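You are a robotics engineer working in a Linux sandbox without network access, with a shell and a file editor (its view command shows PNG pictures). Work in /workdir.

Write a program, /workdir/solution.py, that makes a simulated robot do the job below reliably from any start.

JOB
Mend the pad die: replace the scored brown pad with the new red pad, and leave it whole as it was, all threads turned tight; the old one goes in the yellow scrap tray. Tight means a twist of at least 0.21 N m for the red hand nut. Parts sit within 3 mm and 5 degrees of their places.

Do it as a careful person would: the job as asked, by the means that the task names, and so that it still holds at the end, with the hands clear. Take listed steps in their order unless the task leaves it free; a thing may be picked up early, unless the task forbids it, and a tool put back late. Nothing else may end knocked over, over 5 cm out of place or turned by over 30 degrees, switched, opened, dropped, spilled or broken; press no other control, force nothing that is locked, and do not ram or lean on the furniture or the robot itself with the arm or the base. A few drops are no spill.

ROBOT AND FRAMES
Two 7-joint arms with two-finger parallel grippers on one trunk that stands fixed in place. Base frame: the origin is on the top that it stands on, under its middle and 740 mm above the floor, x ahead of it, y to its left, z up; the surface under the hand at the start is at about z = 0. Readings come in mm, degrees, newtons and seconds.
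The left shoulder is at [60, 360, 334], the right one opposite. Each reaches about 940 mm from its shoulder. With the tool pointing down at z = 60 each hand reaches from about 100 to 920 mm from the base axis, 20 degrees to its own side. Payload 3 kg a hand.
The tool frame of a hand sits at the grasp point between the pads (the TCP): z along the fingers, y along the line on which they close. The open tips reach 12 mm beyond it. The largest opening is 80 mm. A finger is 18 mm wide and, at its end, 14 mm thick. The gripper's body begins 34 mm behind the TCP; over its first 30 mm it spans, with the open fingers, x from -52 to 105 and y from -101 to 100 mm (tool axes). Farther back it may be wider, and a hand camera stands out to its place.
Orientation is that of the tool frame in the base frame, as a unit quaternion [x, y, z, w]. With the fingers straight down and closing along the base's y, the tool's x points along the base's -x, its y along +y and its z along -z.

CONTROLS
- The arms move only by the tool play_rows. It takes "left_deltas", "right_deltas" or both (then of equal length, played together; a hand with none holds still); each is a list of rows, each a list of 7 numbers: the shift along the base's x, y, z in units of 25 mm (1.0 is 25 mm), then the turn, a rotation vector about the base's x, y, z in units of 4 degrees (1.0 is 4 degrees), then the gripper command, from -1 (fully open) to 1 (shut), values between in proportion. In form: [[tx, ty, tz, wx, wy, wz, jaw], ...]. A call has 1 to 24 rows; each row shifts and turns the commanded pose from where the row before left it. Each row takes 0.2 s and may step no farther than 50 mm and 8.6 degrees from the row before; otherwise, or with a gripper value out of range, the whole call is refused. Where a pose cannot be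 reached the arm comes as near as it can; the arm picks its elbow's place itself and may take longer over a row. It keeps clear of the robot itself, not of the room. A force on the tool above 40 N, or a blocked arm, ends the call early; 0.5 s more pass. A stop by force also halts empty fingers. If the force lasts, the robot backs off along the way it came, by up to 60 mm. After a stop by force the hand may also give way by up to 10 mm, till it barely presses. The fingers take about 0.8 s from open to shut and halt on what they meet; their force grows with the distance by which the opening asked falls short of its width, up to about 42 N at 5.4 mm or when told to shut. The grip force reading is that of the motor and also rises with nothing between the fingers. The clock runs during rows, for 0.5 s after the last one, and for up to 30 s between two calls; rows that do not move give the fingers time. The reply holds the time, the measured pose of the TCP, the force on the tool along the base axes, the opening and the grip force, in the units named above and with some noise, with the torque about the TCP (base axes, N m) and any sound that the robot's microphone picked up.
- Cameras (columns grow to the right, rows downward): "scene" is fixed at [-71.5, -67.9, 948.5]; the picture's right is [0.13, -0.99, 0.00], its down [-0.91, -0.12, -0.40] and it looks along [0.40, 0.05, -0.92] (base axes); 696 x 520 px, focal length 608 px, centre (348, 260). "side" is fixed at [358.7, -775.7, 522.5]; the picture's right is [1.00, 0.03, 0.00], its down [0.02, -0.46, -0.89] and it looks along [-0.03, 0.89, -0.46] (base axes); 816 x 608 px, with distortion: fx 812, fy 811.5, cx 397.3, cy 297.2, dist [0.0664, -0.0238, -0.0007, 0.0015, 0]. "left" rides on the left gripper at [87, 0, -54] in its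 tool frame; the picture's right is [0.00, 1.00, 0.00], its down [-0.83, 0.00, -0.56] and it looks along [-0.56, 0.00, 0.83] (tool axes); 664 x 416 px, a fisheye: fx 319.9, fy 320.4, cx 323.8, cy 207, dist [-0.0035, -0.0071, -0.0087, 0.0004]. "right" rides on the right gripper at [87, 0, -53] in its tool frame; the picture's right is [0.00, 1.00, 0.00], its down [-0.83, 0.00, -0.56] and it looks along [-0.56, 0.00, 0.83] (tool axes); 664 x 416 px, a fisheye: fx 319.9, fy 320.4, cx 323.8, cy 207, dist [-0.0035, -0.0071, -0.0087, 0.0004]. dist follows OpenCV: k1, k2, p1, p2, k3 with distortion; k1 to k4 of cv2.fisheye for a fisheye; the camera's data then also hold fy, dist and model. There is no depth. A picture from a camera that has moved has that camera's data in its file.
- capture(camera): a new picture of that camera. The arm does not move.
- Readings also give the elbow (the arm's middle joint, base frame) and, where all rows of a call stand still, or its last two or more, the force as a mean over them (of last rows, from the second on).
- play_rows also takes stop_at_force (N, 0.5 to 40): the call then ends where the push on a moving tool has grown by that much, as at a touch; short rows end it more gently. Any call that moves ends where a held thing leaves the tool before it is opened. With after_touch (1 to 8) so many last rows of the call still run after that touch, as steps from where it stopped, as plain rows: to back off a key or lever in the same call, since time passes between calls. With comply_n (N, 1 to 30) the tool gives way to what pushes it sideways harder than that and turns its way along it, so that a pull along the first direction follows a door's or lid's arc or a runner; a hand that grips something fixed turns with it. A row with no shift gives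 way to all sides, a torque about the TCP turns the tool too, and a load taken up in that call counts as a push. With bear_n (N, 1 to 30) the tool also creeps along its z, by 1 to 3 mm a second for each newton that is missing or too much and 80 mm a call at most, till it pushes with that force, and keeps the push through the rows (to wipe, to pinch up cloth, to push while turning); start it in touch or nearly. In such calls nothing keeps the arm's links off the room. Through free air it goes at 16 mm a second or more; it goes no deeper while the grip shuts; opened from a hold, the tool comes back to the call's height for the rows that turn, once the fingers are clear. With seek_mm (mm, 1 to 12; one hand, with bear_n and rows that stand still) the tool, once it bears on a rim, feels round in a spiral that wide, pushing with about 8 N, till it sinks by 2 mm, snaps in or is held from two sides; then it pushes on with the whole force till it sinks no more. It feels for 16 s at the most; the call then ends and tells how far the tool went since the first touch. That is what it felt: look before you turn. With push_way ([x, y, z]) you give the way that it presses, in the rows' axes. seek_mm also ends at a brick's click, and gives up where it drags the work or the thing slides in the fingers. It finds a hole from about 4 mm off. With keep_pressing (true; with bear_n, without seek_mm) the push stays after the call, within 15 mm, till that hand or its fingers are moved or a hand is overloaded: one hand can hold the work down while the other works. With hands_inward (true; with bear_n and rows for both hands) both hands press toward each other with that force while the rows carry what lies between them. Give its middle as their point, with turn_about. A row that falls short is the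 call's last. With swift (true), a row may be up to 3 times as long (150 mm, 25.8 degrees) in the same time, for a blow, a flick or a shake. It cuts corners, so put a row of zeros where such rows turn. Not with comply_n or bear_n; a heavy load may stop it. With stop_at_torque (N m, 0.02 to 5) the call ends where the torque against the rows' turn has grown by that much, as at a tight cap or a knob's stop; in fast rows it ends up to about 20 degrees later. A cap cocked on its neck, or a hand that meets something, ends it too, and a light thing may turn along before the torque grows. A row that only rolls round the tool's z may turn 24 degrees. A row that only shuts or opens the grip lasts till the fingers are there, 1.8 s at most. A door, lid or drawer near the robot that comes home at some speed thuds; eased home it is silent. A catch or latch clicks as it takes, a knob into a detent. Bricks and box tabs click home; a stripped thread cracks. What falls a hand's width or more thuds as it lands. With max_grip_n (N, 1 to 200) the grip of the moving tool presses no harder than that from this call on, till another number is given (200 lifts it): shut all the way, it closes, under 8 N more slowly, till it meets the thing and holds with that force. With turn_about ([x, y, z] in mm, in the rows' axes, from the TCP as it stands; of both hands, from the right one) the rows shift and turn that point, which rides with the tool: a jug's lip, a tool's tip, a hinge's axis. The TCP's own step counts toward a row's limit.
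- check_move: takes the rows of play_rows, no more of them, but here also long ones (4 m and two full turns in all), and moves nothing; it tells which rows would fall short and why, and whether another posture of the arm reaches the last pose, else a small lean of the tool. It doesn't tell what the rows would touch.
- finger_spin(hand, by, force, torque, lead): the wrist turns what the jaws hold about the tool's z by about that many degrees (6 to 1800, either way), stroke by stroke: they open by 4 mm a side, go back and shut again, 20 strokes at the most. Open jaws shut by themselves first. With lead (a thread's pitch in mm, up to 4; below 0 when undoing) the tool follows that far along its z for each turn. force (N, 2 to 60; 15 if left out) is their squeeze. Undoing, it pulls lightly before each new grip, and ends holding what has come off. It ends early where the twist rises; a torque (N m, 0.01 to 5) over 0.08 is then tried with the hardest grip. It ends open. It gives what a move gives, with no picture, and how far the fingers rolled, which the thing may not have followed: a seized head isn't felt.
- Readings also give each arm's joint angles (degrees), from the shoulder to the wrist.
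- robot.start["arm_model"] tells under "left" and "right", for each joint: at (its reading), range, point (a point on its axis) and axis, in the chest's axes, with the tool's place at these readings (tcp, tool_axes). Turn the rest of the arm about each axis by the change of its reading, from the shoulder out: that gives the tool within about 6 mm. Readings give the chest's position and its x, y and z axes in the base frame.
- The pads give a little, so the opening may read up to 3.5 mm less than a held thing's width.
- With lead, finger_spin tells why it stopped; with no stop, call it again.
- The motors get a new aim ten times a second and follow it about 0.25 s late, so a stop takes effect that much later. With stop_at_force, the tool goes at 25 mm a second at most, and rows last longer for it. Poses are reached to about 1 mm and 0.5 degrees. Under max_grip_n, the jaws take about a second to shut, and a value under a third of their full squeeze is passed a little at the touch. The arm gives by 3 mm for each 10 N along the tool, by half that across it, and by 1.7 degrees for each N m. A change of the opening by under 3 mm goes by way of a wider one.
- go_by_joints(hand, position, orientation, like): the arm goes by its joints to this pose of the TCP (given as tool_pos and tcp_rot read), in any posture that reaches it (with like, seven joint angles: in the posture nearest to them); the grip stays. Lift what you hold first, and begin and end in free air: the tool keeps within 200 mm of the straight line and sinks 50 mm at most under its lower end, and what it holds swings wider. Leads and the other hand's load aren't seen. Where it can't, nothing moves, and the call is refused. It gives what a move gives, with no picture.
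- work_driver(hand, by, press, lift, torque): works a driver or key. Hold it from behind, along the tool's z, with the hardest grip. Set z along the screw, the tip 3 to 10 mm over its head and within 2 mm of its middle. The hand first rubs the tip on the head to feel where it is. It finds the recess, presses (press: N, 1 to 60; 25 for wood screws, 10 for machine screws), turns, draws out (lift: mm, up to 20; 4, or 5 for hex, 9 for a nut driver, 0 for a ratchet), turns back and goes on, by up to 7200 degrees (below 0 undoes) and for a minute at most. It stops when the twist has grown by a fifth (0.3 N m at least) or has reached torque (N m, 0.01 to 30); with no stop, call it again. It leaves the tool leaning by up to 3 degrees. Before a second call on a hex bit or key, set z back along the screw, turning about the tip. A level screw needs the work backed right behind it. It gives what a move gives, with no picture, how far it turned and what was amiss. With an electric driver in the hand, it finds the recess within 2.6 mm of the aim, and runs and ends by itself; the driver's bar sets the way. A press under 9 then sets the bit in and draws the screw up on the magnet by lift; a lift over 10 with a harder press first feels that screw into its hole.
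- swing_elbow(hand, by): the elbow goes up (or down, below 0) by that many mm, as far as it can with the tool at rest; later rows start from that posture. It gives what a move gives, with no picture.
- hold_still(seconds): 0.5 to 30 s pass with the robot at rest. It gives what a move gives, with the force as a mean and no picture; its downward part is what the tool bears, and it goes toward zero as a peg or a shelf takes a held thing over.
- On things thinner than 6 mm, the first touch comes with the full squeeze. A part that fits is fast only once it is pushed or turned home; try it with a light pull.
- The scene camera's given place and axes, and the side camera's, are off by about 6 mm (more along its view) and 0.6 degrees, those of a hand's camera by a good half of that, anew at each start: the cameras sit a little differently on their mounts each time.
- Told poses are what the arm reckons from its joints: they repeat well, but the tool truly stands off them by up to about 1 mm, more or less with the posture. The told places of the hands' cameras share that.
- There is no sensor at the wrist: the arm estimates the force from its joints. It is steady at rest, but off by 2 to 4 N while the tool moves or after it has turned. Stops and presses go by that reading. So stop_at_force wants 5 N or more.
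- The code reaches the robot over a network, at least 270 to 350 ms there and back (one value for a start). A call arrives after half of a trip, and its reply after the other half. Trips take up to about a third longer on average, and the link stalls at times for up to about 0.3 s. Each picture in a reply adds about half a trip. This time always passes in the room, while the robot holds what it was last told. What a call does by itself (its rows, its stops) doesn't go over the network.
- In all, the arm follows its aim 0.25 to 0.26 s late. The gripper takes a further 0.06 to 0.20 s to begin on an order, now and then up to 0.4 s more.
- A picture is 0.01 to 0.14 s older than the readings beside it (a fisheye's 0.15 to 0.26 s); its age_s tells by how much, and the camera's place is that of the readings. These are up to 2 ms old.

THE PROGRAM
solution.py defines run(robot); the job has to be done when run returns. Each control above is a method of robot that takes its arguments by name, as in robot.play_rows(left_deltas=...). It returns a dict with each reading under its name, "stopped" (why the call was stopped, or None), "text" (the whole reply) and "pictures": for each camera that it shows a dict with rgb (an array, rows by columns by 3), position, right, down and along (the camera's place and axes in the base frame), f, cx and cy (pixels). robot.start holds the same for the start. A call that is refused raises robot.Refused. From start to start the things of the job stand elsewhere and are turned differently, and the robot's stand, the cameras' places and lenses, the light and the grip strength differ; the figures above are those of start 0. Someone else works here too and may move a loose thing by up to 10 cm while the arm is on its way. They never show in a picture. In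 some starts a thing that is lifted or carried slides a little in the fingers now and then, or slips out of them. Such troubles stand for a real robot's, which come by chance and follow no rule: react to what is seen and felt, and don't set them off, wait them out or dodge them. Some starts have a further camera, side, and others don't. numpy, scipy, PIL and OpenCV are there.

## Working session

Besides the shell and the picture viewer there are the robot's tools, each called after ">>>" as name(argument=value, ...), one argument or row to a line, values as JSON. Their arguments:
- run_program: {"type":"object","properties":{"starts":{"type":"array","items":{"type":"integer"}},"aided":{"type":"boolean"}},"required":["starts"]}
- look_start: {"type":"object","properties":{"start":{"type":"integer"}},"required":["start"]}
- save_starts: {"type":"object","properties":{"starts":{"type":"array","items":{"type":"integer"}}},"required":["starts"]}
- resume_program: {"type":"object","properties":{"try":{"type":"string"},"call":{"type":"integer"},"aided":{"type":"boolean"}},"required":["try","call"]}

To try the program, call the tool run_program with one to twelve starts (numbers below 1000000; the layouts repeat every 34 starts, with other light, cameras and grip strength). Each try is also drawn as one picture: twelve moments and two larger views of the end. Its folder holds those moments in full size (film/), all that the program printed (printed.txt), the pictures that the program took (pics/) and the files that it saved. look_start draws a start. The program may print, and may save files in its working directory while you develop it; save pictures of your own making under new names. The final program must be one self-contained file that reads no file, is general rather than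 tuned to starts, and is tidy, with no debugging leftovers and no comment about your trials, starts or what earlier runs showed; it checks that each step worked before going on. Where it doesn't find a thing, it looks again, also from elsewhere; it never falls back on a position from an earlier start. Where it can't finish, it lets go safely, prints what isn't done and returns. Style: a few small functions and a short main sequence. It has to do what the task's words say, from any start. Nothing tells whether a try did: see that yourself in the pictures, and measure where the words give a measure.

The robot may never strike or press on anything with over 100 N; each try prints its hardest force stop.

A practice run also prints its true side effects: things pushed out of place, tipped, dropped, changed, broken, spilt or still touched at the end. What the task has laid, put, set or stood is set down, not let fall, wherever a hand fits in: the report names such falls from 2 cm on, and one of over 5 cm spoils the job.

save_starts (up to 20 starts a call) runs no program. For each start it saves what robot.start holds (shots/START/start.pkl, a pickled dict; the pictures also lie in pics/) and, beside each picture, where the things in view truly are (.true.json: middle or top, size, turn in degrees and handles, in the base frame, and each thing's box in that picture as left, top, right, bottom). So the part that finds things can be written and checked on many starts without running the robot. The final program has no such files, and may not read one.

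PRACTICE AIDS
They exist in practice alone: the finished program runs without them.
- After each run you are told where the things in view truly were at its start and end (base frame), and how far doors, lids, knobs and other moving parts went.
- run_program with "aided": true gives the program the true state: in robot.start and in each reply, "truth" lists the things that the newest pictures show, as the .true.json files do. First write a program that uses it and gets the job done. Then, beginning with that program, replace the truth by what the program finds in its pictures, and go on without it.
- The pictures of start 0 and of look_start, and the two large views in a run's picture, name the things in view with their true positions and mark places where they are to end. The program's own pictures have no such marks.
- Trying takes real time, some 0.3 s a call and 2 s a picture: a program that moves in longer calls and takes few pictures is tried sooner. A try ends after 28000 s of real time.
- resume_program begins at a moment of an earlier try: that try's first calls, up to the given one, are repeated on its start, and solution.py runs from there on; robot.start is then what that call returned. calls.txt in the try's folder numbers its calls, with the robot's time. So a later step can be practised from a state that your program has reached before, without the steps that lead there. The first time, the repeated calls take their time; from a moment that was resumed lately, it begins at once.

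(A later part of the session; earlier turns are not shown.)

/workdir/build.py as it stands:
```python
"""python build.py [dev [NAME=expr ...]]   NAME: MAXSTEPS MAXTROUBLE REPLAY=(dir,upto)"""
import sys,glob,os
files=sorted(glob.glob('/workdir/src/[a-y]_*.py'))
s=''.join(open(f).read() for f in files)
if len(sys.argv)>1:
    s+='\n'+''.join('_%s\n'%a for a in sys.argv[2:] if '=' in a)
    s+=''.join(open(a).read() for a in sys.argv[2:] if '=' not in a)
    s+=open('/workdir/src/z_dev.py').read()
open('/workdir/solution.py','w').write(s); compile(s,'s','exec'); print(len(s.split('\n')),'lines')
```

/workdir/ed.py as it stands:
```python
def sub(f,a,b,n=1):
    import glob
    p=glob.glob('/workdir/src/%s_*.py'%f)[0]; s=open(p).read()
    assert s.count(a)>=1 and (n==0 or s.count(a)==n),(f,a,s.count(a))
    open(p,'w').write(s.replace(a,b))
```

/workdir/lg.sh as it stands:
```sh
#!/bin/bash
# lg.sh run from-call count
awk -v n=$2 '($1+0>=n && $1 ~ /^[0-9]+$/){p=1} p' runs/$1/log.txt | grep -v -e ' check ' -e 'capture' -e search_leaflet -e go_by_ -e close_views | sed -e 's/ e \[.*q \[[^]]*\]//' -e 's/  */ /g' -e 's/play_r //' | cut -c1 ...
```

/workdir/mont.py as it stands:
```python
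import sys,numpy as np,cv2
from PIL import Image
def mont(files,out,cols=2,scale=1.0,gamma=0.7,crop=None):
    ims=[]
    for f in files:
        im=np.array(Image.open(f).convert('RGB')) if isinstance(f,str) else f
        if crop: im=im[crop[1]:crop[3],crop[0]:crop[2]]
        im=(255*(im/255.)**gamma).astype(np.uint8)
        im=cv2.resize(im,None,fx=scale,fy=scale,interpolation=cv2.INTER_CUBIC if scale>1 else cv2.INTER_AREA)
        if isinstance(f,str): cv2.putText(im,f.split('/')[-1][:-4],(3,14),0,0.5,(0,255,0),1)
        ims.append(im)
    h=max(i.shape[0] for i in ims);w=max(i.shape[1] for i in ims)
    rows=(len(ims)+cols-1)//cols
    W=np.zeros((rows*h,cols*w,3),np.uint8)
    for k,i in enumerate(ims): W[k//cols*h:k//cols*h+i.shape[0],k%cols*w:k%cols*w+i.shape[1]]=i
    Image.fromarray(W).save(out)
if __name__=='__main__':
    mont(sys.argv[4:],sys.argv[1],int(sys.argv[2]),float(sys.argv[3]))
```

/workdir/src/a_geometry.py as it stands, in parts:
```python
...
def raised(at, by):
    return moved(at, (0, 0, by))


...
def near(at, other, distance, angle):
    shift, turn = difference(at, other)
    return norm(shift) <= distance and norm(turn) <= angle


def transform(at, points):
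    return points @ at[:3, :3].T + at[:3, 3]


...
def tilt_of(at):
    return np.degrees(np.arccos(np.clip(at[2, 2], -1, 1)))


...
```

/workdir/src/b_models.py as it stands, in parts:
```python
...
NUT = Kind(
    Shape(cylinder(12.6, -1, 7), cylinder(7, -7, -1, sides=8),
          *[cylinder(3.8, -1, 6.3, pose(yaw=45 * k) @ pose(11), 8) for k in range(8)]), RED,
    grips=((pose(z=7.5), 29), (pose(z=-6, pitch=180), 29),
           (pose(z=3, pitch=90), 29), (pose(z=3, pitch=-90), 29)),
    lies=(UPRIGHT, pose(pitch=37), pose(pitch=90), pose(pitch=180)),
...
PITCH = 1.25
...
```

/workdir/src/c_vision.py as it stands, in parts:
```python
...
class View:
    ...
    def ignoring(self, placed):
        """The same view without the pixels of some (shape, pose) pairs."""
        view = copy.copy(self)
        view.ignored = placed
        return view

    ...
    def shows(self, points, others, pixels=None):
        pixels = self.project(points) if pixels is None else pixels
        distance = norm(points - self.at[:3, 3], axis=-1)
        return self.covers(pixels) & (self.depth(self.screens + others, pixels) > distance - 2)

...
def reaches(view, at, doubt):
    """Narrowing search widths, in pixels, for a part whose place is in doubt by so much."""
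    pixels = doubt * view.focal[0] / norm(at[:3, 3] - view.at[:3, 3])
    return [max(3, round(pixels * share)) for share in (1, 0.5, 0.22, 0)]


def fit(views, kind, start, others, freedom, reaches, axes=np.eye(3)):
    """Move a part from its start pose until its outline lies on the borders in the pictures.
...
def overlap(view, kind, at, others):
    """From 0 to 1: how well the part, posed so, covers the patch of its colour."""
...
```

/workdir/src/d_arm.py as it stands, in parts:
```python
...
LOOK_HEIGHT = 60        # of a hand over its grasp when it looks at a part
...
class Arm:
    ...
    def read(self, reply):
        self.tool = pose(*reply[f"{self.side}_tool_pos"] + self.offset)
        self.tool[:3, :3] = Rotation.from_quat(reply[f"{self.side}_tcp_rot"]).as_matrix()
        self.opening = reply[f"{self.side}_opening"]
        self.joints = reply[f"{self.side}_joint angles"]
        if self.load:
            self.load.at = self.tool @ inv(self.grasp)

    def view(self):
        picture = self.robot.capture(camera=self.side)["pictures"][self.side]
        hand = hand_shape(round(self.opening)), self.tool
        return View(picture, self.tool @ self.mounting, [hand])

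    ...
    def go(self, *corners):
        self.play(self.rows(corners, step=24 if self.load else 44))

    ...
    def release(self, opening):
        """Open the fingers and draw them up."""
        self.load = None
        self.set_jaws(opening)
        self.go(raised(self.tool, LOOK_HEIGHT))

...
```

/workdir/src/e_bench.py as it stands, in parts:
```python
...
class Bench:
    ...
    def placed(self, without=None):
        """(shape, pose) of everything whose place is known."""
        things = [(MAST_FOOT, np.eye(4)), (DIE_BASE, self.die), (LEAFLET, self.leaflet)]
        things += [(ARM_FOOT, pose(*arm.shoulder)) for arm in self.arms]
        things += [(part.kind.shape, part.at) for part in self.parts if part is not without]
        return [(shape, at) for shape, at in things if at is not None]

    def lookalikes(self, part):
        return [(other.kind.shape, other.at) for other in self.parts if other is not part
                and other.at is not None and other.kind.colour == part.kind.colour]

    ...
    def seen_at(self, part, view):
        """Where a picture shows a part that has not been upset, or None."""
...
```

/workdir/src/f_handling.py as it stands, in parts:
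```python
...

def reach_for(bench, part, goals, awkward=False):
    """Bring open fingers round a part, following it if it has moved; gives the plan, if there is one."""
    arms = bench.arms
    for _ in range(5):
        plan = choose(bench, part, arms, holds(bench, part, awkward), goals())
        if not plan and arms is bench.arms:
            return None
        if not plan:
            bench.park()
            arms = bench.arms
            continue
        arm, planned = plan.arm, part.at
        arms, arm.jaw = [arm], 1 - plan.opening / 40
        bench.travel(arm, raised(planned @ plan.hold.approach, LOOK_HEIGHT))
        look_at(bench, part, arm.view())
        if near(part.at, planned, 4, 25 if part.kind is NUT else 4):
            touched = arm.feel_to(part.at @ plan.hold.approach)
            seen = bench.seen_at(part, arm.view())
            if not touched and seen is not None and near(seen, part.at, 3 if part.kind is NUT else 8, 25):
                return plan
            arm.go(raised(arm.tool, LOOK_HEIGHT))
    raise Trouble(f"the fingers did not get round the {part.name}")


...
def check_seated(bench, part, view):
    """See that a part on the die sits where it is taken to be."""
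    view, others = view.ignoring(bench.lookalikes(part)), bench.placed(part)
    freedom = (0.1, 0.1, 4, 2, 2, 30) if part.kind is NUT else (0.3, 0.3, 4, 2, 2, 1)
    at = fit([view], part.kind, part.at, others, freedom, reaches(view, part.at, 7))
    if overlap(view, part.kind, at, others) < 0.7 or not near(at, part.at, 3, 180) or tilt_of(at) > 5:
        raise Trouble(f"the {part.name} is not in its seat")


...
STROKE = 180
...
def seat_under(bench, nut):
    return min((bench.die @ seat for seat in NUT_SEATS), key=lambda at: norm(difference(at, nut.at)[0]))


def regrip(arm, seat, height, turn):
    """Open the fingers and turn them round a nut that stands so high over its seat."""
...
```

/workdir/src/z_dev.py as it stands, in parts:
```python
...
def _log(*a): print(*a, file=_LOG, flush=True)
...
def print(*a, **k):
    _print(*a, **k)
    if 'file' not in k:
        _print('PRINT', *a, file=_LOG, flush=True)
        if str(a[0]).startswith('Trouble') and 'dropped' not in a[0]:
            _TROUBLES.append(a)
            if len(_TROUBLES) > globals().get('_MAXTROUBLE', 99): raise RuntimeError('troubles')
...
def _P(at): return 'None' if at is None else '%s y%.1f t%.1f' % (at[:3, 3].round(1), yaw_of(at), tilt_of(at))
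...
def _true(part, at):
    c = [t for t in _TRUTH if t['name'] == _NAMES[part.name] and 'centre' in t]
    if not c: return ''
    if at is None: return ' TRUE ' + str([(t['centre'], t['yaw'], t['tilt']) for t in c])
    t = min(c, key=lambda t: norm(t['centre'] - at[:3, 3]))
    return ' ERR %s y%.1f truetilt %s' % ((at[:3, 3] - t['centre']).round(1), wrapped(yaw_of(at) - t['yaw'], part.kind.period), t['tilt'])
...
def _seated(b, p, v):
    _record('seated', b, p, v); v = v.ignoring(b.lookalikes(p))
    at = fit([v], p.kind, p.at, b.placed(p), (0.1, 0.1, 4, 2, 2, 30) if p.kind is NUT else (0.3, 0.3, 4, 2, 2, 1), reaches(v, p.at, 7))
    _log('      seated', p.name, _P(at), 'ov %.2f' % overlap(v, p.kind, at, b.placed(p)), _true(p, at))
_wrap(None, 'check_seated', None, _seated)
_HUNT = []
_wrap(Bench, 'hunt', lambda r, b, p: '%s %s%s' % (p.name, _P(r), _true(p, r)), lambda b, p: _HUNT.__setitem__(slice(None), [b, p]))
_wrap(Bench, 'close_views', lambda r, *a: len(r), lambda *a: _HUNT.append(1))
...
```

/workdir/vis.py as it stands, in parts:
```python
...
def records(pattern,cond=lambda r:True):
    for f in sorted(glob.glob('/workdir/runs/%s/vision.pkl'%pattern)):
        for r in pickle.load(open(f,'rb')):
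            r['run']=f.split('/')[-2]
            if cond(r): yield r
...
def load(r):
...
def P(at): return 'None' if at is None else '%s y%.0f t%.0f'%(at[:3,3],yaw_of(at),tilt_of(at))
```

```bash
cd /workdir && ./lg.sh 021_start68 236 330 | grep -v -e 'scrap tray' -e 'brown pad' -e nut -e keeper -e search_fallen | grep -v '^[0-9]* t[0-9]* [lr] [0-9]* \[' | head -75
```

```text
 hunt red pad [ 241.4 -113.1 14.2] y-83.9 t101.0 ERR [ 0.4 -0.1 -0.8] y0.1 truetilt 101 (10.7s)
 choose None (0.0s)
 choose None (0.4s)
 choose red pad left approach [-32. 4. -0.] y71.7 t114.2 o79 goal [ 310. -270. 46.9] y-44.8 t103.0 (1.7s)
 seen_at red pad [ 241.1 -112.3 14.2] y-83.9 t101.0 ov 0.96 ERR [ 0.1 0.7 -0.8] y0.1 truetilt 101 (0.1s)
259 t594 l 17 {'stop_at_force': 6} [ 244.6 -144.7 17.7] [-113.9 30.4 0.1] o 79.8 F [ 1 -1 0] ['head pan, tilt: [-11.4, 63.4]']
 seen_at red pad [ 241. -112.7 14.2] y-83.9 t101.0 ov 0.97 ERR [ 0. 0.3 -0.8] y0.1 truetilt 101 (0.1s)
262 t600 l 10 {'stop_at_force': 20} [ 244.7 -144.9 57.5] [-113.8 30.3 0.2] o 41.8 F [ 0 2 -2] ['head pan, tilt: [-11.4, 63.4]']
 check_hold red pad in tool [-29. 0. -14.4] y90.0 t90.0 ov 0.78 ERR [ 0.8 -11.3 6.7] y82.6 truetilt 97 (0.0s)
 choose None (0.0s)
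PRINT Trouble: there is no clear way to set the red pad down.
 choose None (0.0s)
264 t606 l 8 {'stop_at_force': 6} [ 245. -144.6 30.3] [-113.8 30.3 0.2] o 41.8 F [1 0 0] ['head pan, tilt: [-11.4, 63.4]']
 hunt red pad [ 258.6 -104. 14.2] y-106.7 t101.0 ERR [-0.4 0. -0.8] y0.3 truetilt 101 (11.2s)
 choose None (0.0s)
 choose None (0.4s)
 choose red pad left approach [-32. 4. 0.] y-0.0 t99.5 o65 goal [ 310. -270. 46.9] y-44.8 t103.0 (0.9s)
 seen_at red pad [ 259.2 -103.4 14.2] y-106.6 t101.0 ov 0.97 ERR [ 0.2 0.6 -0.8] y0.4 truetilt 101 (0.1s)
288 t671 l 17 {'stop_at_force': 6} [ 250.6 -133.8 18.7] [-106.6 30. 0.3] o 64.8 F [ 1 -1 -1] ['head pan, tilt: [-11.4, 63.4]']
 seen_at red pad [ 259.1 -103.2 14.2] y-106.6 t101.0 ov 0.98 ERR [ 0.1 0.8 -0.8] y0.4 truetilt 101 (0.1s)
291 t676 l 10 {'stop_at_force': 20} [ 250.3 -133.7 58.3] [-106.6 29.9 0.2] o 43.2 F [-2 1 -3] ['head pan, tilt: [-11.4, 63.4]']
 check_hold red pad in tool [-26.9 -0. -19.1] y90.0 t90.0 ov 0.91 ERR [0.8 1.8 1.2] y-87.1 truetilt 101 (0.0s)
 choose red pad left approach [-33. 1.6 0. ] y-155.2 t90.0 o43 goal [ 310. -270. 46.9] y-44.8 t103.0 (0.1s)
 check_hold red pad in tool [-25.8 0. -19.3] y90.0 t90.0 ov 0.91 ERR [ 1.1 0.2 -0.4] y9.0 truetilt 104 (0.0s)
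298 t690 l 10 {'stop_at_force': 6} [ 317.1 -273.1 78.3] [-114.5 -55.7 -23.8] o 43.2 F [0 0 3] ['head pan, tilt: [-11.4, 63.4]']
 hunt red pad [ 308.3 -271. 46.9] y-56.0 t103.0 ERR [ 0.3 -0. -0.1] y-0.0 truetilt 103 (10.4s)
 choose None (0.0s)
 choose None (2.2s)
 choose red pad left approach [-32. 4. 0.] y90.0 t96.5 o66 goal [ 310. -270. 46.9] y-44.8 t103.0 (2.8s)
 seen_at red pad [ 309.9 -268.5 46.9] y-63.1 t103.0 ov 0.97 ERR [ 1.9 2.5 -0.1] y-7.1 truetilt 103 (0.1s)
 choose red pad left approach [-32. 4. -0.] y90.0 t99.2 o66 goal [ 280. -270. 46.9] y-44.8 t103.0 (1.1s)
 seen_at red pad [ 307.5 -271.7 46.9] y-55.8 t103.0 ov 0.94 ERR [-0.5 -0.7 -0.1] y0.2 truetilt 103 (0.1s)
 choose red pad left approach [-32. 4. 0.] y90.0 t96.5 o66 goal [ 310. -270. 46.9] y-44.8 t103.0 (1.0s)
 seen_at red pad [ 309.9 -268.7 46.9] y-63.6 t103.0 ov 0.97 ERR [ 1.9 2.3 -0.1] y-7.6 truetilt 103 (0.1s)
 choose red pad left approach [-32. 4. 0.] y90.0 t99.2 o66 goal [ 280. -270. 46.9] y-44.8 t103.0 (1.0s)
 seen_at red pad [ 307.3 -271.4 46.9] y-55.3 t103.0 ov 0.95 ERR [-0.7 -0.4 -0.1] y0.7 truetilt 103 (0.1s)
 choose red pad left approach [-12. 4. 0.] y-90.0 t96.5 o66 goal [ 280. -270. 46.9] y-44.8 t103.0 (1.0s)
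 seen_at red pad [ 308.9 -270.8 46.9] y-55.5 t103.0 ov 0.95 ERR [ 0.9 0.2 -0.1] y0.5 truetilt 103 (0.1s)
360 t802 l 16 {'stop_at_force': 6} [ 313.2 -271.4 58.6] [34.6 60. 0.1] o 66.0 F [-1 -1 1] ['head pan, tilt: [-11.4, 63.4]']
 seen_at red pad [ 308.1 -271.4 46.9] y-55.4 t103.0 ov 0.98 ERR [ 0.1 -0.4 -0.1] y0.6 truetilt 103 (0.1s)
363 t807 l 10 {'stop_at_force': 20} [ 313.3 -270.5 98.5] [34.7 60.2 0.2] o 40.8 F [-1 2 -3] ['head pan, tilt: [-11.4, 63.4]']
 check_hold red pad in tool [ 0.9 0. -8. ] y-90.0 t90.0 ov 0.85 ERR [-2.1 -2.2 4.7] y-1.5 truetilt 94 (0.0s)
 choose red pad left approach [-5.3 6.1 0. ] y-6.7 t90.0 o40 goal [ 280. -270. 46.9] y-44.8 t103.0 (0.0s)
 check_hold red pad in tool [ 0.7 0. -6.9] y-90.0 t90.0 ov 0.82 ERR [ 0. -3.2 5.1] y15.9 truetilt 107 (0.0s)
371 t817 l 10 {'stop_at_force': 6} [ 284.4 -267.1 57.4] [64.7 55. 23.2] o 40.8 F [2 2 0] ['head pan, tilt: [-11.4, 63.4]', "stopped in row 9 (left hand): the force on the tool changed by as much as wa
372 t835 l 2 {'bear_n': 8, 'seek_mm': 4} [ 284.1 -268.1 55.8] [64.8 55.4 22.9] o 39.8 F [2 0 6] ['the left tool went since the first touch: [-0.4, -0.7, -1.4]', 'head pan, tilt: [-11.4, 63.4]']
 hunt red pad [ 281.8 -269.5 46.9] y-44.9 t103.0 ERR [ 0.8 -0.5 -0.1] y0.1 truetilt 103 (10.7s)
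 choose None (0.0s)
 choose None (1.9s)
 choose red pad left approach [-12. 4. 0.] y-90.0 t96.5 o66 goal [ 280. -270. 46.9] y-44.8 t103.0 (2.7s)
 seen_at red pad [ 281.9 -269.2 46.9] y-44.8 t103.0 ov 0.96 ERR [ 0.9 -0.2 -0.1] y0.2 truetilt 103 (0.1s)
418 t912 l 17 {'stop_at_force': 6} [ 286.1 -268.4 58.8] [45.1 60.1 -0.3] o 66.0 F [ 1 -2 2] ['head pan, tilt: [-11.4, 63.4]']
 seen_at red pad [ 281.4 -269.6 46.9] y-44.6 t103.0 ov 0.97 ERR [ 0.4 -0.6 -0.1] y0.4 truetilt 103 (0.1s)
421 t918 l 10 {'stop_at_force': 20} [ 286.7 -269.2 98.7] [45.2 60.2 -0.2] o 40.8 F [-1 -1 -1] ['head pan, tilt: [-11.4, 63.4]']
 check_hold red pad in tool [ 0.5 -0. -7.7] y-90.0 t90.0 ov 0.88 ERR [-1.8 -2.8 4.5] y2.4 truetilt 93 (0.0s)
 choose red pad left approach [-4.8 6.1 -0. ] y2.3 t90.0 o40 goal [ 280. -270. 46.9] y-44.8 t103.0 (0.0s)
 check_hold red pad in tool [ 0.6 -0. -7.8] y-90.0 t90.0 ov 0.88 ERR [-1.1 -3. 4.4] y17.9 truetilt 106 (0.0s)
428 t927 l 10 {'stop_at_force': 6} [ 285.3 -267. 57. ] [63. 53.3 21.9] o 40.2 F [-1 1 0] ['head pan, tilt: [-11.4, 63.4]', "stopped in row 9 (left hand): the force on the tool changed by as much as wa
 hunt red pad [ 285.2 -262.2 46.9] y-43.3 t103.0 ERR [ 0.2 -0.2 -0.1] y0.7 truetilt 103 (10.0s)
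 choose None (0.0s)
 choose None (2.1s)
 choose red pad left approach [ -0. -0. -16.] y-0.0 t135.0 o52 goal [ 280. -270. 46.9] y-179.8 t103.0 (3.3s)
 seen_at red pad [ 284.9 -261.5 46.9] y-42.6 t103.0 ov 0.98 ERR [-0.1 0.5 -0.1] y1.4 truetilt 103 (0.0s)
480 t1006 l 17 {'stop_at_force': 6} [ 274.4 -250.9 50.4] [-42.9 -32.2 0. ] o 52.0 F [-1 0 -1] ['head pan, tilt: [-11.4, 63.4]']
 seen_at red pad [ 285.8 -261.1 46.9] y-42.0 t103.0 ov 0.98 ERR [ 0.8 0.9 -0.1] y2.0 truetilt 103 (0.0s)
483 t1012 l 10 {'stop_at_force': 20} [ 273.6 -250.8 90.3] [-42.9 -32.2 0. ] o 31.8 F [ 0 0 -3] ['head pan, tilt: [-11.4, 63.4]']
 check_hold red pad in tool [10.8 0. -9.2] y0.0 t134.2 ov 0.97 ERR [-0.1 0.6 1.2] y1.1 truetilt 103 (0.0s)
 choose red pad left approach [ 0.9 -0. -14.2] y-0.0 t134.2 o31 goal [ 280. -270. 46.9] y-179.8 t103.0 (0.0s)
 check_hold red pad in tool [10. 0. -8.3] y0.0 t133.4 ov 0.98 ERR [ 3.3 -0.2 2. ] y-0.6 truetilt 104 (0.0s)
489 t1024 l 10 {'stop_at_force': 6} [ 292.9 -270. 51.1] [179.9 -30.5 0.3] o 31.8 F [-2 0 1] ['head pan, tilt: [-11.4, 63.4]', "stopped in row 10 (left hand): the force on the tool changed by as much a
 hunt red pad [ 279. -270.4 46.9] y178.8 t103.0 ERR [ 0. -0.4 -0.1] y-0.2 truetilt 103 (11.5s)
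 choose None (0.0s)
 choose None (2.8s)
 choose red pad left approach [ -0. 0. -16.] y-0.0 t150.0 o52 goal [ 280. -270. 46.9] y-179.8 t103.0 (1.7s)
 seen_at red pad [ 279.9 -270.3 46.9] y179.5 t103.0 ov 0.99 ERR [ 0.9 -0.3 -0.1] y0.5 truetilt 103 (0.1s)
```

```bash
cd /workdir && cat > t_hid.py <<'E'
exec(open('vis.py').read())
ims=[]
for r in records(sys.argv[1],lambda r:r['fn']=='seen' and r['tool'] is not None and r['parts'][r['part']] is not None and norm(r['tool'][:3,3]-r['parts'][r['part']][:3,3])<110):
    b,p,v,t=load(r); v2=v.ignoring(b.lookalikes(p)); o=b.placed(p)
    s=v2.shows(transform(p.at,p.kind.shape.points),o).mean(); at=b.seen_at(p,v)
    if at is None or s<0.5: 
        print(r['run'],r['file'],p.name,'%.2f'%s,P(at))
        if at is None and len(ims)<1: ims.append(v)
E
python t_hid.py '021_start7[236]' | awk 'NR%3==0' | head -40;  python t_hid.py '021_start75'
```

```text
021_start72 122_left right nut 0.00 None
021_start72 147_left right nut 0.00 None
021_start72 168_left right nut 0.00 None
021_start72 193_left right nut 0.00 None
021_start72 214_left right nut 0.00 None
021_start72 239_left right nut 0.00 None
021_start72 264_left right nut 0.00 None
021_start72 285_left right nut 0.00 None
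021_start73 120_left right nut 0.12 None
021_start73 141_left right nut 0.09 None
021_start73 166_left right nut 0.12 [ 311.9 -176.3    7. ] y97 t180
021_start76 125_left right nut 0.00 None
021_start76 150_left right nut 0.00 None
021_start76 171_left right nut 0.00 None
021_start76 196_left right nut 0.00 None
021_start76 217_left right nut 0.00 None
021_start76 242_left right nut 0.00 None
021_start76 267_left right nut 0.00 None
021_start76 288_left right nut 0.00 None
```

```bash
cd /workdir && for r in 019_start43 021_start75; do n=$(grep -n 'left the' runs/$r/log.txt | head -1 | cut -d: -f1); sed -n "$((n-8)),$((n+1))p" runs/$r/log.txt | cut -c1-330; echo; done; grep -h check_hold runs/019*/log.txt runs/021*/log.txt | grep -v nut | awk '{print}' | cut -c1-150 | grep -v -E 'in tool \[ *-?[01]\.[0-9 ] +-?0\.[0-9 ] +-(8|9|12|13|7|14|10)\.' | head -40
```

```text
149 capture right
      seen_at keeper plate [354.5  -9.2  47. ] y-90.0 t0.0 ov 0.98 ERR [-0.5  0.8 -0. ] y0.0 truetilt 0 (0.1s)
150 t352 play_r r 2  [355.4  -9.9  56. ] [90.   0.2  0. ] o 47.6 F [-2 -1 -1] e [ 171 -219] q [ 53  19  -3 144   2  17 -42] 
151 t355 play_r r 10 {'stop_at_force': 20} [355.3 -10.4  95.8] [90.   0.2 -0.1] o 47.6 F [ 3  0 -1] e [ 151 -246] q [ 53  12  -3 145   1  23 -41] 
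152 capture right
      check_hold keeper plate in tool [ 0.3 -0.  -8.9] y-180.0 t0.5 ov 0.95 ERR [ 0.   1.6 -0.1] y0.0 truetilt 0 (0.1s)
153 check ['right'] every row is in reach
      choose keeper plate right grasp [ 0.2 -0.   8.9] y180.0 t0.5 goal [ 490. -240.    5.] y-89.9 t0.0 (0.0s)
154 t360 play_r r 23  [ 432.8 -103.7  159. ] [90.   0.2  0. ] o 0.0 F [-1  0  1] e [ 134 -308] q [ 44   2  -9 146   0  32 -56] ['stopped in row 11 (right hand): the held thing left the tool; the commanded pose is now the measured one']
PRINT Trouble: the keeper plate left the fingers.

      choose keeper plate left approach [0. 0. 9.] y180.0 t0.0 o68 goal [ 130. -120.    5.] y89.9 t0.0 (0.1s)
275 t681 play_r l 16  [ 124.  -120.4   74.3] [-90.5  -0.2   0. ] o 67.5 F [0 1 0] e [ 92 185] q [ 78  18   4 140  -4  22  -6] 
276 capture left
      seen_at keeper plate [ 124.3 -120.9    5. ] y89.7 t0.0 ov 0.97 ERR [ 0.3 -0.9  0. ] y-0.3 truetilt 0 (0.1s)
277 t686 play_r l 17 {'stop_at_force': 6} [ 123.9 -120.8   13.5] [-90.4  -0.2   0. ] o 67.5 F [-1  0  1] e [ 96 140] q [ 80  28   2 137  -3  14  -6] 
278 capture left
      seen_at keeper plate [ 124.3 -120.     5. ] y89.8 t0.0 ov 0.96 ERR [ 0.3 -0.   0. ] y-0.2 truetilt 0 (0.1s)
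279 t689 play_r l 2  [ 124.  -120.8   13.6] [-90.1  -0.1  -0.1] o 47.6 F [ 0 -1  0] e [ 96 140] q [ 80  28   2 137  -3  14  -5] 
280 t693 play_r l 10 {'stop_at_force': 20} [ 124.2 -121.1   53.7] [-90.   -0.1  -0.1] o 0.0 F [-1  0 -3] e [ 93 169] q [ 79  22   3 139  -3  19  -6] ['stopped in row 10 (left hand): the held thing left the tool; the commanded pose is now the measured one']
PRINT Trouble: the keeper plate left the fingers.

      check_hold red pad in tool [ 22.9   0.  -12.7] y180.0 t0.6 ov 0.97 ERR [ 0.8 -0.3  0.4] y-0.1 truetilt 0 (0.0s)
      check_hold red pad in tool [ 22.7   0.  -12.7] y180.0 t1.0 ov 0.96 ERR [ 0.5  0.4 -0.5] y-0.3 truetilt 0 (0.0s)
      check_hold brown pad in tool [ -1.  -0. -10.] y180.0 t5.2 ov 0.97 ERR [ 0.1 -1.4  3.7] y0.1 truetilt 1 (0.0s)
      check_hold red pad in tool [-11.9  -0.  -12.4] y-180.0 t1.5 ov 0.97 ERR [-0.6  0.3  0.4] y-0.6 truetilt 0 (0.0s)
      check_hold red pad in tool [-11.8  -0.  -12.4] y-180.0 t1.2 ov 0.99 ERR [-0.7  1.2  1.3] y-0.2 truetilt 1 (0.0s)
      check_hold brown pad in tool [ -1.    0.  -11.7] y-180.0 t0.9 ov 0.97 ERR [ 0.  -1.7  1.7] y0.1 truetilt 1 (0.0s)
      check_hold brown pad in tool [ -0.9  -0.  -11.8] y-180.0 t0.4 ov 0.96 ERR [-0.7 -1.4  1. ] y-0.1 truetilt 0 (0.0s)
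      check_hold brown pad in tool [ -0.8  -0.  -11.8] y-180.0 t0.2 ov 0.98 ERR [-0.2 -0.4  0.7] y-0.6 truetilt 1 (0.0s)
      check_hold brown pad in tool [ -1.3  -0.  -11.8] y-180.0 t1.9 ov 0.95 ERR [-0.  -0.8  0.8] y-0.6 truetilt 0 (0.0s)
      check_hold red pad in tool [ 18.5   0.  -17.9] y-180.0 t14.3 ov 0.98 ERR [-0.6 -0.5  0.3] y-0.4 truetilt 0 (0.0s)
      check_hold red pad in tool [ 18.6   0.  -18.6] y-180.0 t15.0 ov 0.98 ERR [-0.5 -0.4 -0.3] y0.1 truetilt 1 (0.0s)
      check_hold brown pad in tool [ -1.7  -0.  -11. ] y-180.0 t0.9 ov 0.98 ERR [ 0.2 -1.6  1.3] y-0.8 truetilt 0 (0.1s)
      check_hold red pad in tool [ -0.2  -0.  -11.9] y-180.0 t0.1 ov 0.98 ERR [-0.3  0.6  0.8] y-0.0 truetilt 0 (0.0s)
      check_hold red pad in tool [ -0.4  -0.  -11.9] y-180.0 t0.2 ov 0.98 ERR [-0.3  0.8  1.2] y-0.0 truetilt 0 (0.0s)
      check_hold brown pad in tool [ -1.4  -0.  -11.4] y-180.0 t0.2 ov 0.98 ERR [ 0.4 -0.9  1.5] y0.1 truetilt 0 (0.1s)
      check_hold brown pad in tool [ -1.2  -0.  -11.3] y-180.0 t0.4 ov 0.98 ERR [ 1.  -0.2  1.2] y0.3 truetilt 1 (0.0s)
      check_hold keeper plate in tool [-15.6   0.   -9. ] y-0.0 t0.1 ov 0.97 ERR [ 0.3 -0.2  0.3] y0.2 truetilt 0 (0.0s)
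      check_hold keeper plate in tool [-15.6   0.   -9. ] y-0.0 t0.1 ov 0.97 ERR [-0.3  0.7 -0. ] y-0.4 truetilt 0 (0.0s)
      check_hold brown pad in tool [ -1.2   0.  -11.4] y-180.0 t1.9 ov 0.97 ERR [-0.3 -1.4  1.8] y-0.3 truetilt 0 (0.0s)
      check_hold brown pad in tool [ -1.    0.  -11.3] y-180.0 t0.7 ov 0.98 ERR [-0.  -0.5  1. ] y-0.2 truetilt 2 (0.0s)
      check_hold red pad in tool [-29.    0.  -14.4] y90.0 t90.0 ov 0.78 ERR [  0.8 -11.3   6.7] y82.6 truetilt 97 (0.0s)
      check_hold red pad in tool [-26.9  -0.  -19.1] y90.0 t90.0 ov 0.91 ERR [0.8 1.8 1.2] y-87.1 truetilt 101 (0.0s)
      check_hold red pad in tool [-25.8   0.  -19.3] y90.0 t90.0 ov 0.91 ERR [ 1.1  0.2 -0.4] y9.0 truetilt 104 (0.0s)
      check_hold red pad in tool [ 0.7  0.  -6.9] y-90.0 t90.0 ov 0.82 ERR [ 0.  -3.2  5.1] y15.9 truetilt 107 (0.0s)
      check_hold red pad in tool [10.8  0.  -9.2] y0.0 t134.2 ov 0.97 ERR [-0.1  0.6  1.2] y1.1 truetilt 103 (0.0s)
      check_hold red pad in tool [10.   0.  -8.3] y0.0 t133.4 ov 0.98 ERR [ 3.3 -0.2  2. ] y-0.6 truetilt 104 (0.0s)
      check_hold red pad in tool [  7.8   0.  -13.4] y-0.0 t150.1 ov 0.99 ERR [ 1.3  0.1 -0.1] y0.4 truetilt 103 (0.0s)
      check_hold red pad in tool [  7.8   0.  -13.6] y-0.0 t151.0 ov 0.99 ERR [ 1.3 -0.4  0. ] y0.3 truetilt 104 (0.0s)
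      check_hold red pad in tool [  8.8   0.  -13.3] y-0.0 t151.3 ov 0.99 ERR [1.7 0.2 0.2] y0.7 truetilt 103 (0.0s)
      check_hold red pad in tool [  8.    0.  -13.4] y-0.0 t151.0 ov 0.99 ERR [ 1.5 -0.2  0.5] y0.5 truetilt 103 (0.0s)
      check_hold red pad in tool [  8.    0.  -13.6] y-0.0 t150.0 ov 0.99 ERR [2.1 0.3 0.1] y0.3 truetilt 103 (0.0s)
      check_hold red pad in tool [  8.2   0.  -14.1] y-0.0 t151.0 ov 0.99 ERR [1.8 0.4 0.6] y0.3 truetilt 103 (0.0s)
      check_hold red pad in tool [  8.4   0.  -13.4] y-0.0 t151.0 ov 0.99 ERR [ 1.5  0.2 -0.2] y0.2 truetilt 103 (0.0s)
      check_hold keeper plate in tool [-40.  -0.  -8.] y0.0 t1.2 ov 0.94 ERR [1.  0.5 1.6] y0.1 truetilt 11 (0.0s)
      check_hold keeper plate in tool [-39.9  -0.   -8. ] y0.0 t1.0 ov 0.95 ERR [0.6 0.2 1.5] y-0.2 truetilt 2 (0.0s)
      check_hold brown pad in tool [ -1.1   0.  -11. ] y-180.0 t1.1 ov 0.98 ERR [ 0.8 -0.6  1.9] y-0.8 truetilt 0 (0.0s)
      check_hold brown pad in tool [ -0.7   0.  -11.2] y-180.0 t0.5 ov 0.97 ERR [ 1.5 -0.2  1.7] y0.2 truetilt 1 (0.0s)
      check_hold red pad in tool [ 39.4  -0.  -13.2] y-180.0 t0.2 ov 0.99 ERR [ 1.  -0.8  0.2] y0.9 truetilt 0 (0.0s)
      check_hold red pad in tool [ 39.5  -0.  -13.6] y-180.0 t0.8 ov 0.99 ERR [ 1.2 -0.4  0. ] y0.3 truetilt 0 (0.1s)
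      check_hold red pad in tool [ 37.6  -0.  -20.5] y-180.0 t0.7 ov 0.98 ERR [ 0.8 -0.6  0.1] y0.1 truetilt 0 (0.0s)
```

```bash
cd /workdir && python - <<'E'
from ed import sub
sub('f','''            seen = bench.seen_at(part, arm.view())
            if not touched and seen is not None and near(seen, part.at, 3 if part.kind is NUT else 8, 25):
                return plan
''','''            if not touched and still_there(bench, part, arm.view()):
                return plan
''')
sub('f','''def reach_for(''','''def still_there(bench, part, view):
    """False if a picture that should show the part in its place does not."""
    if view.shows(transform(part.at, part.kind.shape.points), bench.placed(part)).mean() < 0.3:
        return True
    seen = bench.seen_at(part, view)
    return seen is not None and near(seen, part.at, 3 if part.kind is NUT else 8, 25)


def reach_for(''')
sub('f','''    freedom = (0.1, 0.1, 4, 2, 2, 30) if part.kind is NUT else (0.3, 0.3, 4, 2, 2, 1)
    at = fit([view], part.kind, part.at, others, freedom, reaches(view, part.at, 7))
    if overlap(view, part.kind, at, others) < 0.7 or not near(at, part.at, 3, 180) or tilt_of(at) > 5:
''','''    if overlap(view, part.kind, part.at, others) < 0.7:
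''')
sub('z','''    at = fit([v], p.kind, p.at, b.placed(p), (0.1, 0.1, 4, 2, 2, 30) if p.kind is NUT else (0.3, 0.3, 4, 2, 2, 1), reaches(v, p.at, 7))
    _log('      seated', p.name, _P(at), 'ov %.2f' % overlap(v, p.kind, at, b.placed(p)), _true(p, at))
''','''    _log('      seated', p.name, _P(p.at), 'ov', ['%.2f' % overlap(v, p.kind, raised(p.at, z), b.placed(p)) for z in (0, 3, 6)], _true(p, p.at))
''')
sub('z','''_HUNT = []
''','''if globals().get('_CHECK'):
    _tighten = tighten
    def tighten(b, arm, nut):
        _tighten(b, arm, nut); seat = seat_under(b, nut); yaw = lambda: [(t['centre'], t['yaw']) for t in _TRUTH if t['name'] == 'red hand nut']
        _log('TWIST before', yaw()); arm.go(raised(arm.tool, -LOOK_HEIGHT)); regrip(arm, seat, 0, STROKE / 2)
        arm.read(arm.robot.finger_spin(hand=arm.side, by=360, force=25, torque=0.24, lead=PITCH)); arm.release(arm.opening); arm.view(); _log('TWIST after', yaw())
_HUNT = []
''')
E
python build.py dev MAXTROUBLE=4 CHECK=1
```

```text
1415 lines
```

>>> run_program(
  starts=[103,106,112,113,114,116,120,128,133,134,111,118],
  aided=true,
)

```text
start 103: the program ran to its end; ended at 951 s after 399 calls; force stops 0; side effects: none; picture: runs/022_start103/film.png
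truly, at the start (base frame, mm): new red pad middle [85.0, -102.0, 20.0], turned -153.0 degrees; keeper plate middle [255.0, -60.0, 47.0], turned -90.0 degrees; red hand nut middle [255.0, 26.0, 59.0], turned -90.0 degrees; red hand nut middle [255.0, -146.0, 59.0], turned -90.0 degrees; scored brown pad middle [255.0, -60.0, 48.0], turned -90.0 degrees; yellow scrap tray top [269.0, 118.0, 4.0], turned 172.0 degrees; pad die leaflet middle [500.0, -68.0, 133.0], turned -82.0 degrees; die set-up leaflet middle [524.0, -680.0, 133.0], turned -90.0 degrees; yellow scrap tray middle [269.0, 118.0, 15.0], turned 172.0 degrees
truly, at the end (base frame, mm): new red pad middle [255.0, -60.0, 48.0], turned -90.0 degrees; keeper plate middle [255.0, -60.0, 47.0], turned -90.0 degrees; red hand nut middle [255.0, 26.0, 59.0], turned -27.0 degrees; red hand nut middle [255.0, -146.0, 59.0], turned -26.0 degrees; scored brown pad middle [268.0, 119.0, 24.0], turned -8.0 degrees; yellow scrap tray top [269.0, 118.0, 4.0], turned 172.0 degrees
The die is mended.

start 106: the program ran to its end; ended at 748 s after 388 calls; force stops 0; side effects: none; picture: runs/022_start106/film.png
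truly, at the start (base frame, mm): new red pad middle [166.0, -260.0, 20.0], turned -42.0 degrees; keeper plate middle [355.0, -60.0, 47.0], turned -90.0 degrees; red hand nut middle [355.0, 26.0, 59.0], turned -90.0 degrees; red hand nut middle [355.0, -146.0, 59.0], turned -90.0 degrees; scored brown pad middle [355.0, -60.0, 48.0], turned -90.0 degrees; yellow scrap tray top [365.0, 165.0, 4.0], turned -90.0 degrees; pad die leaflet middle [592.0, 62.0, 133.0], turned -86.0 degrees; yellow scrap tray middle [365.0, 165.0, 15.0], turned -90.0 degrees; blue banded die middle [250.0, -430.0, 32.0], turned -90.0 degrees; green banded die middle [250.0, -506.0, 32.0], turned -90.0 degrees
truly, at the end (base frame, mm): new red pad middle [166.0, -260.0, 20.0], turned -42.0 degrees; keeper plate middle [220.0, -90.0, 5.0], turned -90.0 degrees; red hand nut middle [250.0, 90.0, 7.0], turned 1.0 degrees; red hand nut middle [310.0, -269.0, 7.0], turned -45.0 degrees; scored brown pad middle [367.0, 166.0, 24.0], turned -90.0 degrees; yellow scrap tray top [365.0, 165.0, 4.0], turned -90.0 degrees
Trouble: no hand has a clear way with the red pad.
Trouble: no hand has a clear way with the red pad.
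Trouble: no hand has a clear way with the red pad.
Trouble: no hand has a clear way with the red pad.
Trouble: no hand has a clear way with the red pad.
DEV STOP troubles

start 112: the program ran to its end; ended at 860 s after 354 calls; force stops 0; side effects: none; picture: runs/022_start112/film.png
truly, at the start (base frame, mm): new red pad middle [189.0, -203.0, 20.0], turned 7.0 degrees; keeper plate middle [255.0, -60.0, 47.0], turned -90.0 degrees; red hand nut middle [255.0, 26.0, 59.0], turned -90.0 degrees; red hand nut middle [255.0, -146.0, 59.0], turned -90.0 degrees; scored brown pad middle [255.0, -60.0, 48.0], turned -90.0 degrees; yellow scrap tray top [265.0, 165.0, 4.0], turned -90.0 degrees; pad die leaflet middle [507.0, -31.0, 133.0], turned -88.0 degrees; die set-up leaflet middle [524.0, -680.0, 133.0], turned -90.0 degrees; yellow scrap tray middle [265.0, 165.0, 15.0], turned -90.0 degrees
truly, at the end (base frame, mm): new red pad middle [255.0, -60.0, 48.0], turned 90.0 degrees; keeper plate middle [255.0, -60.0, 47.0], turned -90.0 degrees; red hand nut middle [255.0, 26.0, 59.0], turned -30.0 degrees; red hand nut middle [255.0, -146.0, 59.0], turned 65.0 degrees; scored brown pad middle [268.0, 164.0, 24.0], turned -90.0 degrees; yellow scrap tray top [265.0, 165.0, 4.0], turned -90.0 degrees
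The die is mended.

start 113: the program ran to its end; ended at 836 s after 360 calls; force stops 0; side effects: none; picture: runs/022_start113/film.png
truly, at the start (base frame, mm): new red pad middle [451.0, 83.0, 20.0], turned 10.0 degrees; keeper plate middle [355.0, 40.0, 47.0], turned -90.0 degrees; red hand nut middle [355.0, 126.0, 59.0], turned -90.0 degrees; red hand nut middle [355.0, -46.0, 59.0], turned -90.0 degrees; scored brown pad middle [355.0, 40.0, 48.0], turned -90.0 degrees; yellow scrap tray top [324.0, 218.0, 4.0], turned -147.0 degrees; pad die leaflet middle [618.0, 61.0, 133.0], turned -89.0 degrees; yellow scrap tray middle [324.0, 218.0, 15.0], turned -147.0 degrees; blue banded die middle [250.0, -330.0, 32.0], turned -90.0 degrees
truly, at the end (base frame, mm): new red pad middle [355.0, 40.0, 48.0], turned 90.0 degrees; keeper plate middle [355.0, 40.0, 47.0], turned -90.0 degrees; red hand nut middle [355.0, 126.0, 59.0], turned -122.0 degrees; red hand nut middle [355.0, -46.0, 59.0], turned 117.0 degrees; scored brown pad middle [325.0, 220.0, 24.0], turned -147.0 degrees; yellow scrap tray top [324.0, 218.0, 4.0], turned -147.0 degrees
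The die is mended.

start 114: the program ran to its end; ended at 824 s after 354 calls; force stops 0; side effects: none; picture: runs/022_start114/film.png
truly, at the start (base frame, mm): new red pad middle [442.0, -72.0, 20.0], turned 59.0 degrees; keeper plate middle [355.0, -10.0, 47.0], turned -90.0 degrees; red hand nut middle [355.0, 76.0, 59.0], turned -90.0 degrees; red hand nut middle [355.0, -96.0, 59.0], turned -90.0 degrees; scored brown pad middle [355.0, -10.0, 48.0], turned -90.0 degrees; yellow scrap tray top [365.0, 215.0, 4.0], turned -90.0 degrees; pad die leaflet middle [617.0, 31.0, 133.0], turned -94.0 degrees; yellow scrap tray middle [365.0, 215.0, 15.0], turned -90.0 degrees; blue banded die middle [250.0, -380.0, 32.0], turned -90.0 degrees; die set-up leaflet middle [624.0, -630.0, 133.0], turned -90.0 degrees; green banded die middle [250.0, -456.0, 32.0], turned -90.0 degrees
truly, at the end (base frame, mm): new red pad middle [355.0, -9.0, 48.0], turned 90.0 degrees; keeper plate middle [355.0, -9.0, 47.0], turned -90.0 degrees; red hand nut middle [355.0, 76.0, 59.0], turned -115.0 degrees; red hand nut middle [355.0, -96.0, 59.0], turned 67.0 degrees; scored brown pad middle [369.0, 215.0, 24.0], turned -90.0 degrees; yellow scrap tray top [365.0, 215.0, 4.0], turned -90.0 degrees
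The die is mended.

start 116: the program ran to its end; ended at 844 s after 361 calls; force stops 0; side effects: none; picture: runs/022_start116/film.png
truly, at the start (base frame, mm): new red pad middle [288.0, -199.0, 20.0], turned -139.0 degrees; keeper plate middle [305.0, -10.0, 47.0], turned -90.0 degrees; red hand nut middle [305.0, 76.0, 59.0], turned -90.0 degrees; red hand nut middle [305.0, -96.0, 59.0], turned -90.0 degrees; scored brown pad middle [305.0, -10.0, 48.0], turned -90.0 degrees; yellow scrap tray top [315.0, 215.0, 4.0], turned -90.0 degrees; pad die leaflet middle [487.0, -131.0, 133.0], turned -87.0 degrees; blue banded die middle [200.0, -380.0, 32.0], turned -90.0 degrees; die set-up leaflet middle [574.0, -630.0, 133.0], turned -90.0 degrees; green banded die middle [200.0, -456.0, 32.0], turned -90.0 degrees; yellow scrap tray middle [315.0, 215.0, 15.0], turned -90.0 degrees
truly, at the end (base frame, mm): new red pad middle [305.0, -10.0, 48.0], turned -90.0 degrees; keeper plate middle [305.0, -9.0, 47.0], turned -90.0 degrees; red hand nut middle [305.0, 76.0, 59.0], turned -6.0 degrees; red hand nut middle [305.0, -96.0, 59.0], turned -27.0 degrees; scored brown pad middle [316.0, 216.0, 24.0], turned -90.0 degrees; yellow scrap tray top [315.0, 215.0, 4.0], turned -90.0 degrees
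The die is mended.

start 120: the program ran to its end; ended at 867 s after 368 calls; force stops 0; side effects: none; picture: runs/022_start120/film.png
truly, at the start (base frame, mm): new red pad middle [109.0, -45.0, 20.0], turned 19.0 degrees; keeper plate middle [305.0, 90.0, 47.0], turned -90.0 degrees; red hand nut middle [305.0, 176.0, 59.0], turned -90.0 degrees; red hand nut middle [305.0, 4.0, 59.0], turned -90.0 degrees; scored brown pad middle [305.0, 90.0, 48.0], turned -90.0 degrees; yellow scrap tray top [278.0, 262.0, 4.0], turned 14.0 degrees; pad die leaflet middle [530.0, 24.0, 133.0], turned -92.0 degrees; yellow scrap tray middle [278.0, 262.0, 15.0], turned 14.0 degrees
truly, at the end (base frame, mm): new red pad middle [305.0, 90.0, 48.0], turned -90.0 degrees; keeper plate middle [304.0, 90.0, 47.0], turned -90.0 degrees; red hand nut middle [305.0, 176.0, 59.0], turned 21.0 degrees; red hand nut middle [305.0, 4.0, 59.0], turned -24.0 degrees; scored brown pad middle [278.0, 261.0, 24.0], turned 13.0 degrees; yellow scrap tray top [278.0, 262.0, 4.0], turned 14.0 degrees
The die is mended.

start 128: the program ran to its end; ended at 900 s after 371 calls; force stops 0; side effects: none; picture: runs/022_start128/film.png
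truly, at the start (base frame, mm): new red pad middle [454.0, -143.0, 20.0], turned -72.0 degrees; keeper plate middle [355.0, -60.0, 47.0], turned -90.0 degrees; red hand nut middle [355.0, 26.0, 59.0], turned -90.0 degrees; red hand nut middle [355.0, -146.0, 59.0], turned -90.0 degrees; scored brown pad middle [355.0, -60.0, 48.0], turned -90.0 degrees; yellow scrap tray top [365.0, 165.0, 4.0], turned -90.0 degrees; pad die leaflet middle [622.0, -20.0, 133.0], turned -88.0 degrees; yellow scrap tray middle [365.0, 165.0, 15.0], turned -90.0 degrees; blue banded die middle [250.0, -430.0, 32.0], turned -90.0 degrees
truly, at the end (base frame, mm): new red pad middle [355.0, -60.0, 48.0], turned -90.0 degrees; keeper plate middle [355.0, -59.0, 47.0], turned 90.0 degrees; red hand nut middle [355.0, 26.0, 59.0], turned -113.0 degrees; red hand nut middle [355.0, -146.0, 59.0], turned 19.0 degrees; scored brown pad middle [367.0, 167.0, 24.0], turned -90.0 degrees; yellow scrap tray top [365.0, 165.0, 4.0], turned -90.0 degrees
The die is mended.

start 133: the program ran to its end; ended at 844 s after 355 calls; force stops 0; side effects: none; picture: runs/022_start133/film.png
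truly, at the start (base frame, mm): new red pad middle [299.0, -130.0, 20.0], turned 73.0 degrees; keeper plate middle [305.0, 90.0, 47.0], turned -90.0 degrees; red hand nut middle [305.0, 176.0, 59.0], turned -90.0 degrees; red hand nut middle [305.0, 4.0, 59.0], turned -90.0 degrees; scored brown pad middle [305.0, 90.0, 48.0], turned -90.0 degrees; yellow scrap tray top [182.0, 43.0, 4.0], turned -6.0 degrees; pad die leaflet middle [537.0, 181.0, 133.0], turned -88.0 degrees
truly, at the end (base frame, mm): new red pad middle [305.0, 90.0, 48.0], turned 90.0 degrees; keeper plate middle [305.0, 90.0, 47.0], turned -90.0 degrees; red hand nut middle [305.0, 176.0, 59.0], turned -158.0 degrees; red hand nut middle [305.0, 4.0, 59.0], turned -24.0 degrees; scored brown pad middle [182.0, 43.0, 24.0], turned -6.0 degrees; yellow scrap tray top [182.0, 43.0, 4.0], turned -6.0 degrees
The die is mended.

start 134: the program ran to its end; ended at 939 s after 397 calls; force stops 0; side effects: none; picture: runs/022_start134/film.png
truly, at the start (base frame, mm): new red pad middle [235.0, -201.0, 20.0], turned 99.0 degrees; keeper plate middle [355.0, 40.0, 47.0], turned -90.0 degrees; red hand nut middle [355.0, 126.0, 59.0], turned -90.0 degrees; red hand nut middle [355.0, -46.0, 59.0], turned -90.0 degrees; scored brown pad middle [355.0, 40.0, 48.0], turned -90.0 degrees; yellow scrap tray top [232.0, 10.0, 4.0], turned 57.0 degrees; pad die leaflet middle [553.0, -11.0, 133.0], turned -90.0 degrees; yellow scrap tray middle [232.0, 10.0, 15.0], turned 57.0 degrees
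truly, at the end (base frame, mm): new red pad middle [355.0, 40.0, 48.0], turned 90.0 degrees; keeper plate middle [355.0, 40.0, 47.0], turned -90.0 degrees; red hand nut middle [355.0, 126.0, 59.0], turned -73.0 degrees; red hand nut middle [355.0, -46.0, 59.0], turned -67.0 degrees; scored brown pad middle [232.0, 10.0, 24.0], turned -122.0 degrees; yellow scrap tray top [232.0, 10.0, 4.0], turned 58.0 degrees
Trouble: the keeper plate left the fingers.
The die is mended.

start 111: the program ran to its end; ended at 566 s after 237 calls; force stops 0; side effects: none; picture: runs/022_start111/film.png
truly, at the start (base frame, mm): new red pad middle [234.0, -254.0, 20.0], turned -100.0 degrees; keeper plate middle [355.0, -10.0, 47.0], turned -90.0 degrees; red hand nut middle [355.0, 76.0, 59.0], turned -90.0 degrees; red hand nut middle [355.0, -96.0, 59.0], turned -90.0 degrees; scored brown pad middle [355.0, -10.0, 48.0], turned -90.0 degrees; yellow scrap tray top [312.0, 162.0, 4.0], turned 18.0 degrees; pad die leaflet middle [589.0, 123.0, 133.0], turned -100.0 degrees; blue banded die middle [250.0, -380.0, 32.0], turned -90.0 degrees; green banded die middle [250.0, -456.0, 32.0], turned -90.0 degrees
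truly, at the end (base frame, mm): new red pad middle [193.0, -334.0, 20.0], turned -101.0 degrees; keeper plate middle [130.0, -121.0, 5.0], turned -90.0 degrees; red hand nut middle [160.0, 119.0, 7.0], turned 1.0 degrees; red hand nut middle [341.0, -211.0, 7.0], turned -45.0 degrees; scored brown pad middle [311.0, 162.0, 24.0], turned 18.0 degrees; yellow scrap tray top [312.0, 162.0, 4.0], turned 18.0 degrees
Trouble: no hand has a clear way with the red pad.
Trouble: no hand has a clear way with the red pad.
Trouble: no hand has a clear way with the red pad.
Trouble: no hand has a clear way with the red pad.
Trouble: no hand has a clear way with the red pad.
DEV STOP troubles

start 118: the program ran to its end; ended at 928 s after 413 calls; force stops 0; side effects: none; picture: runs/022_start118/film.png
truly, at the start (base frame, mm): new red pad middle [224.0, -101.0, 20.0], turned -38.0 degrees; keeper plate middle [355.0, 90.0, 47.0], turned -90.0 degrees; red hand nut middle [355.0, 176.0, 59.0], turned -90.0 degrees; red hand nut middle [355.0, 4.0, 59.0], turned -90.0 degrees; scored brown pad middle [355.0, 90.0, 48.0], turned -90.0 degrees; yellow scrap tray top [365.0, 315.0, 4.0], turned -90.0 degrees; pad die leaflet middle [571.0, -20.0, 133.0], turned -88.0 degrees; yellow scrap tray middle [365.0, 315.0, 15.0], turned -90.0 degrees
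truly, at the end (base frame, mm): new red pad middle [355.0, 90.0, 48.0], turned -90.0 degrees; keeper plate middle [355.0, 89.0, 47.0], turned -90.0 degrees; red hand nut middle [355.0, 176.0, 59.0], turned -26.0 degrees; red hand nut middle [355.0, 4.0, 59.0], turned -23.0 degrees; scored brown pad middle [365.0, 318.0, 24.0], turned -92.0 degrees; yellow scrap tray top [365.0, 315.0, 4.0], turned -90.0 degrees
Trouble: the red pad left the fingers.
Trouble: the keeper plate left the fingers.
The die is mended.
```

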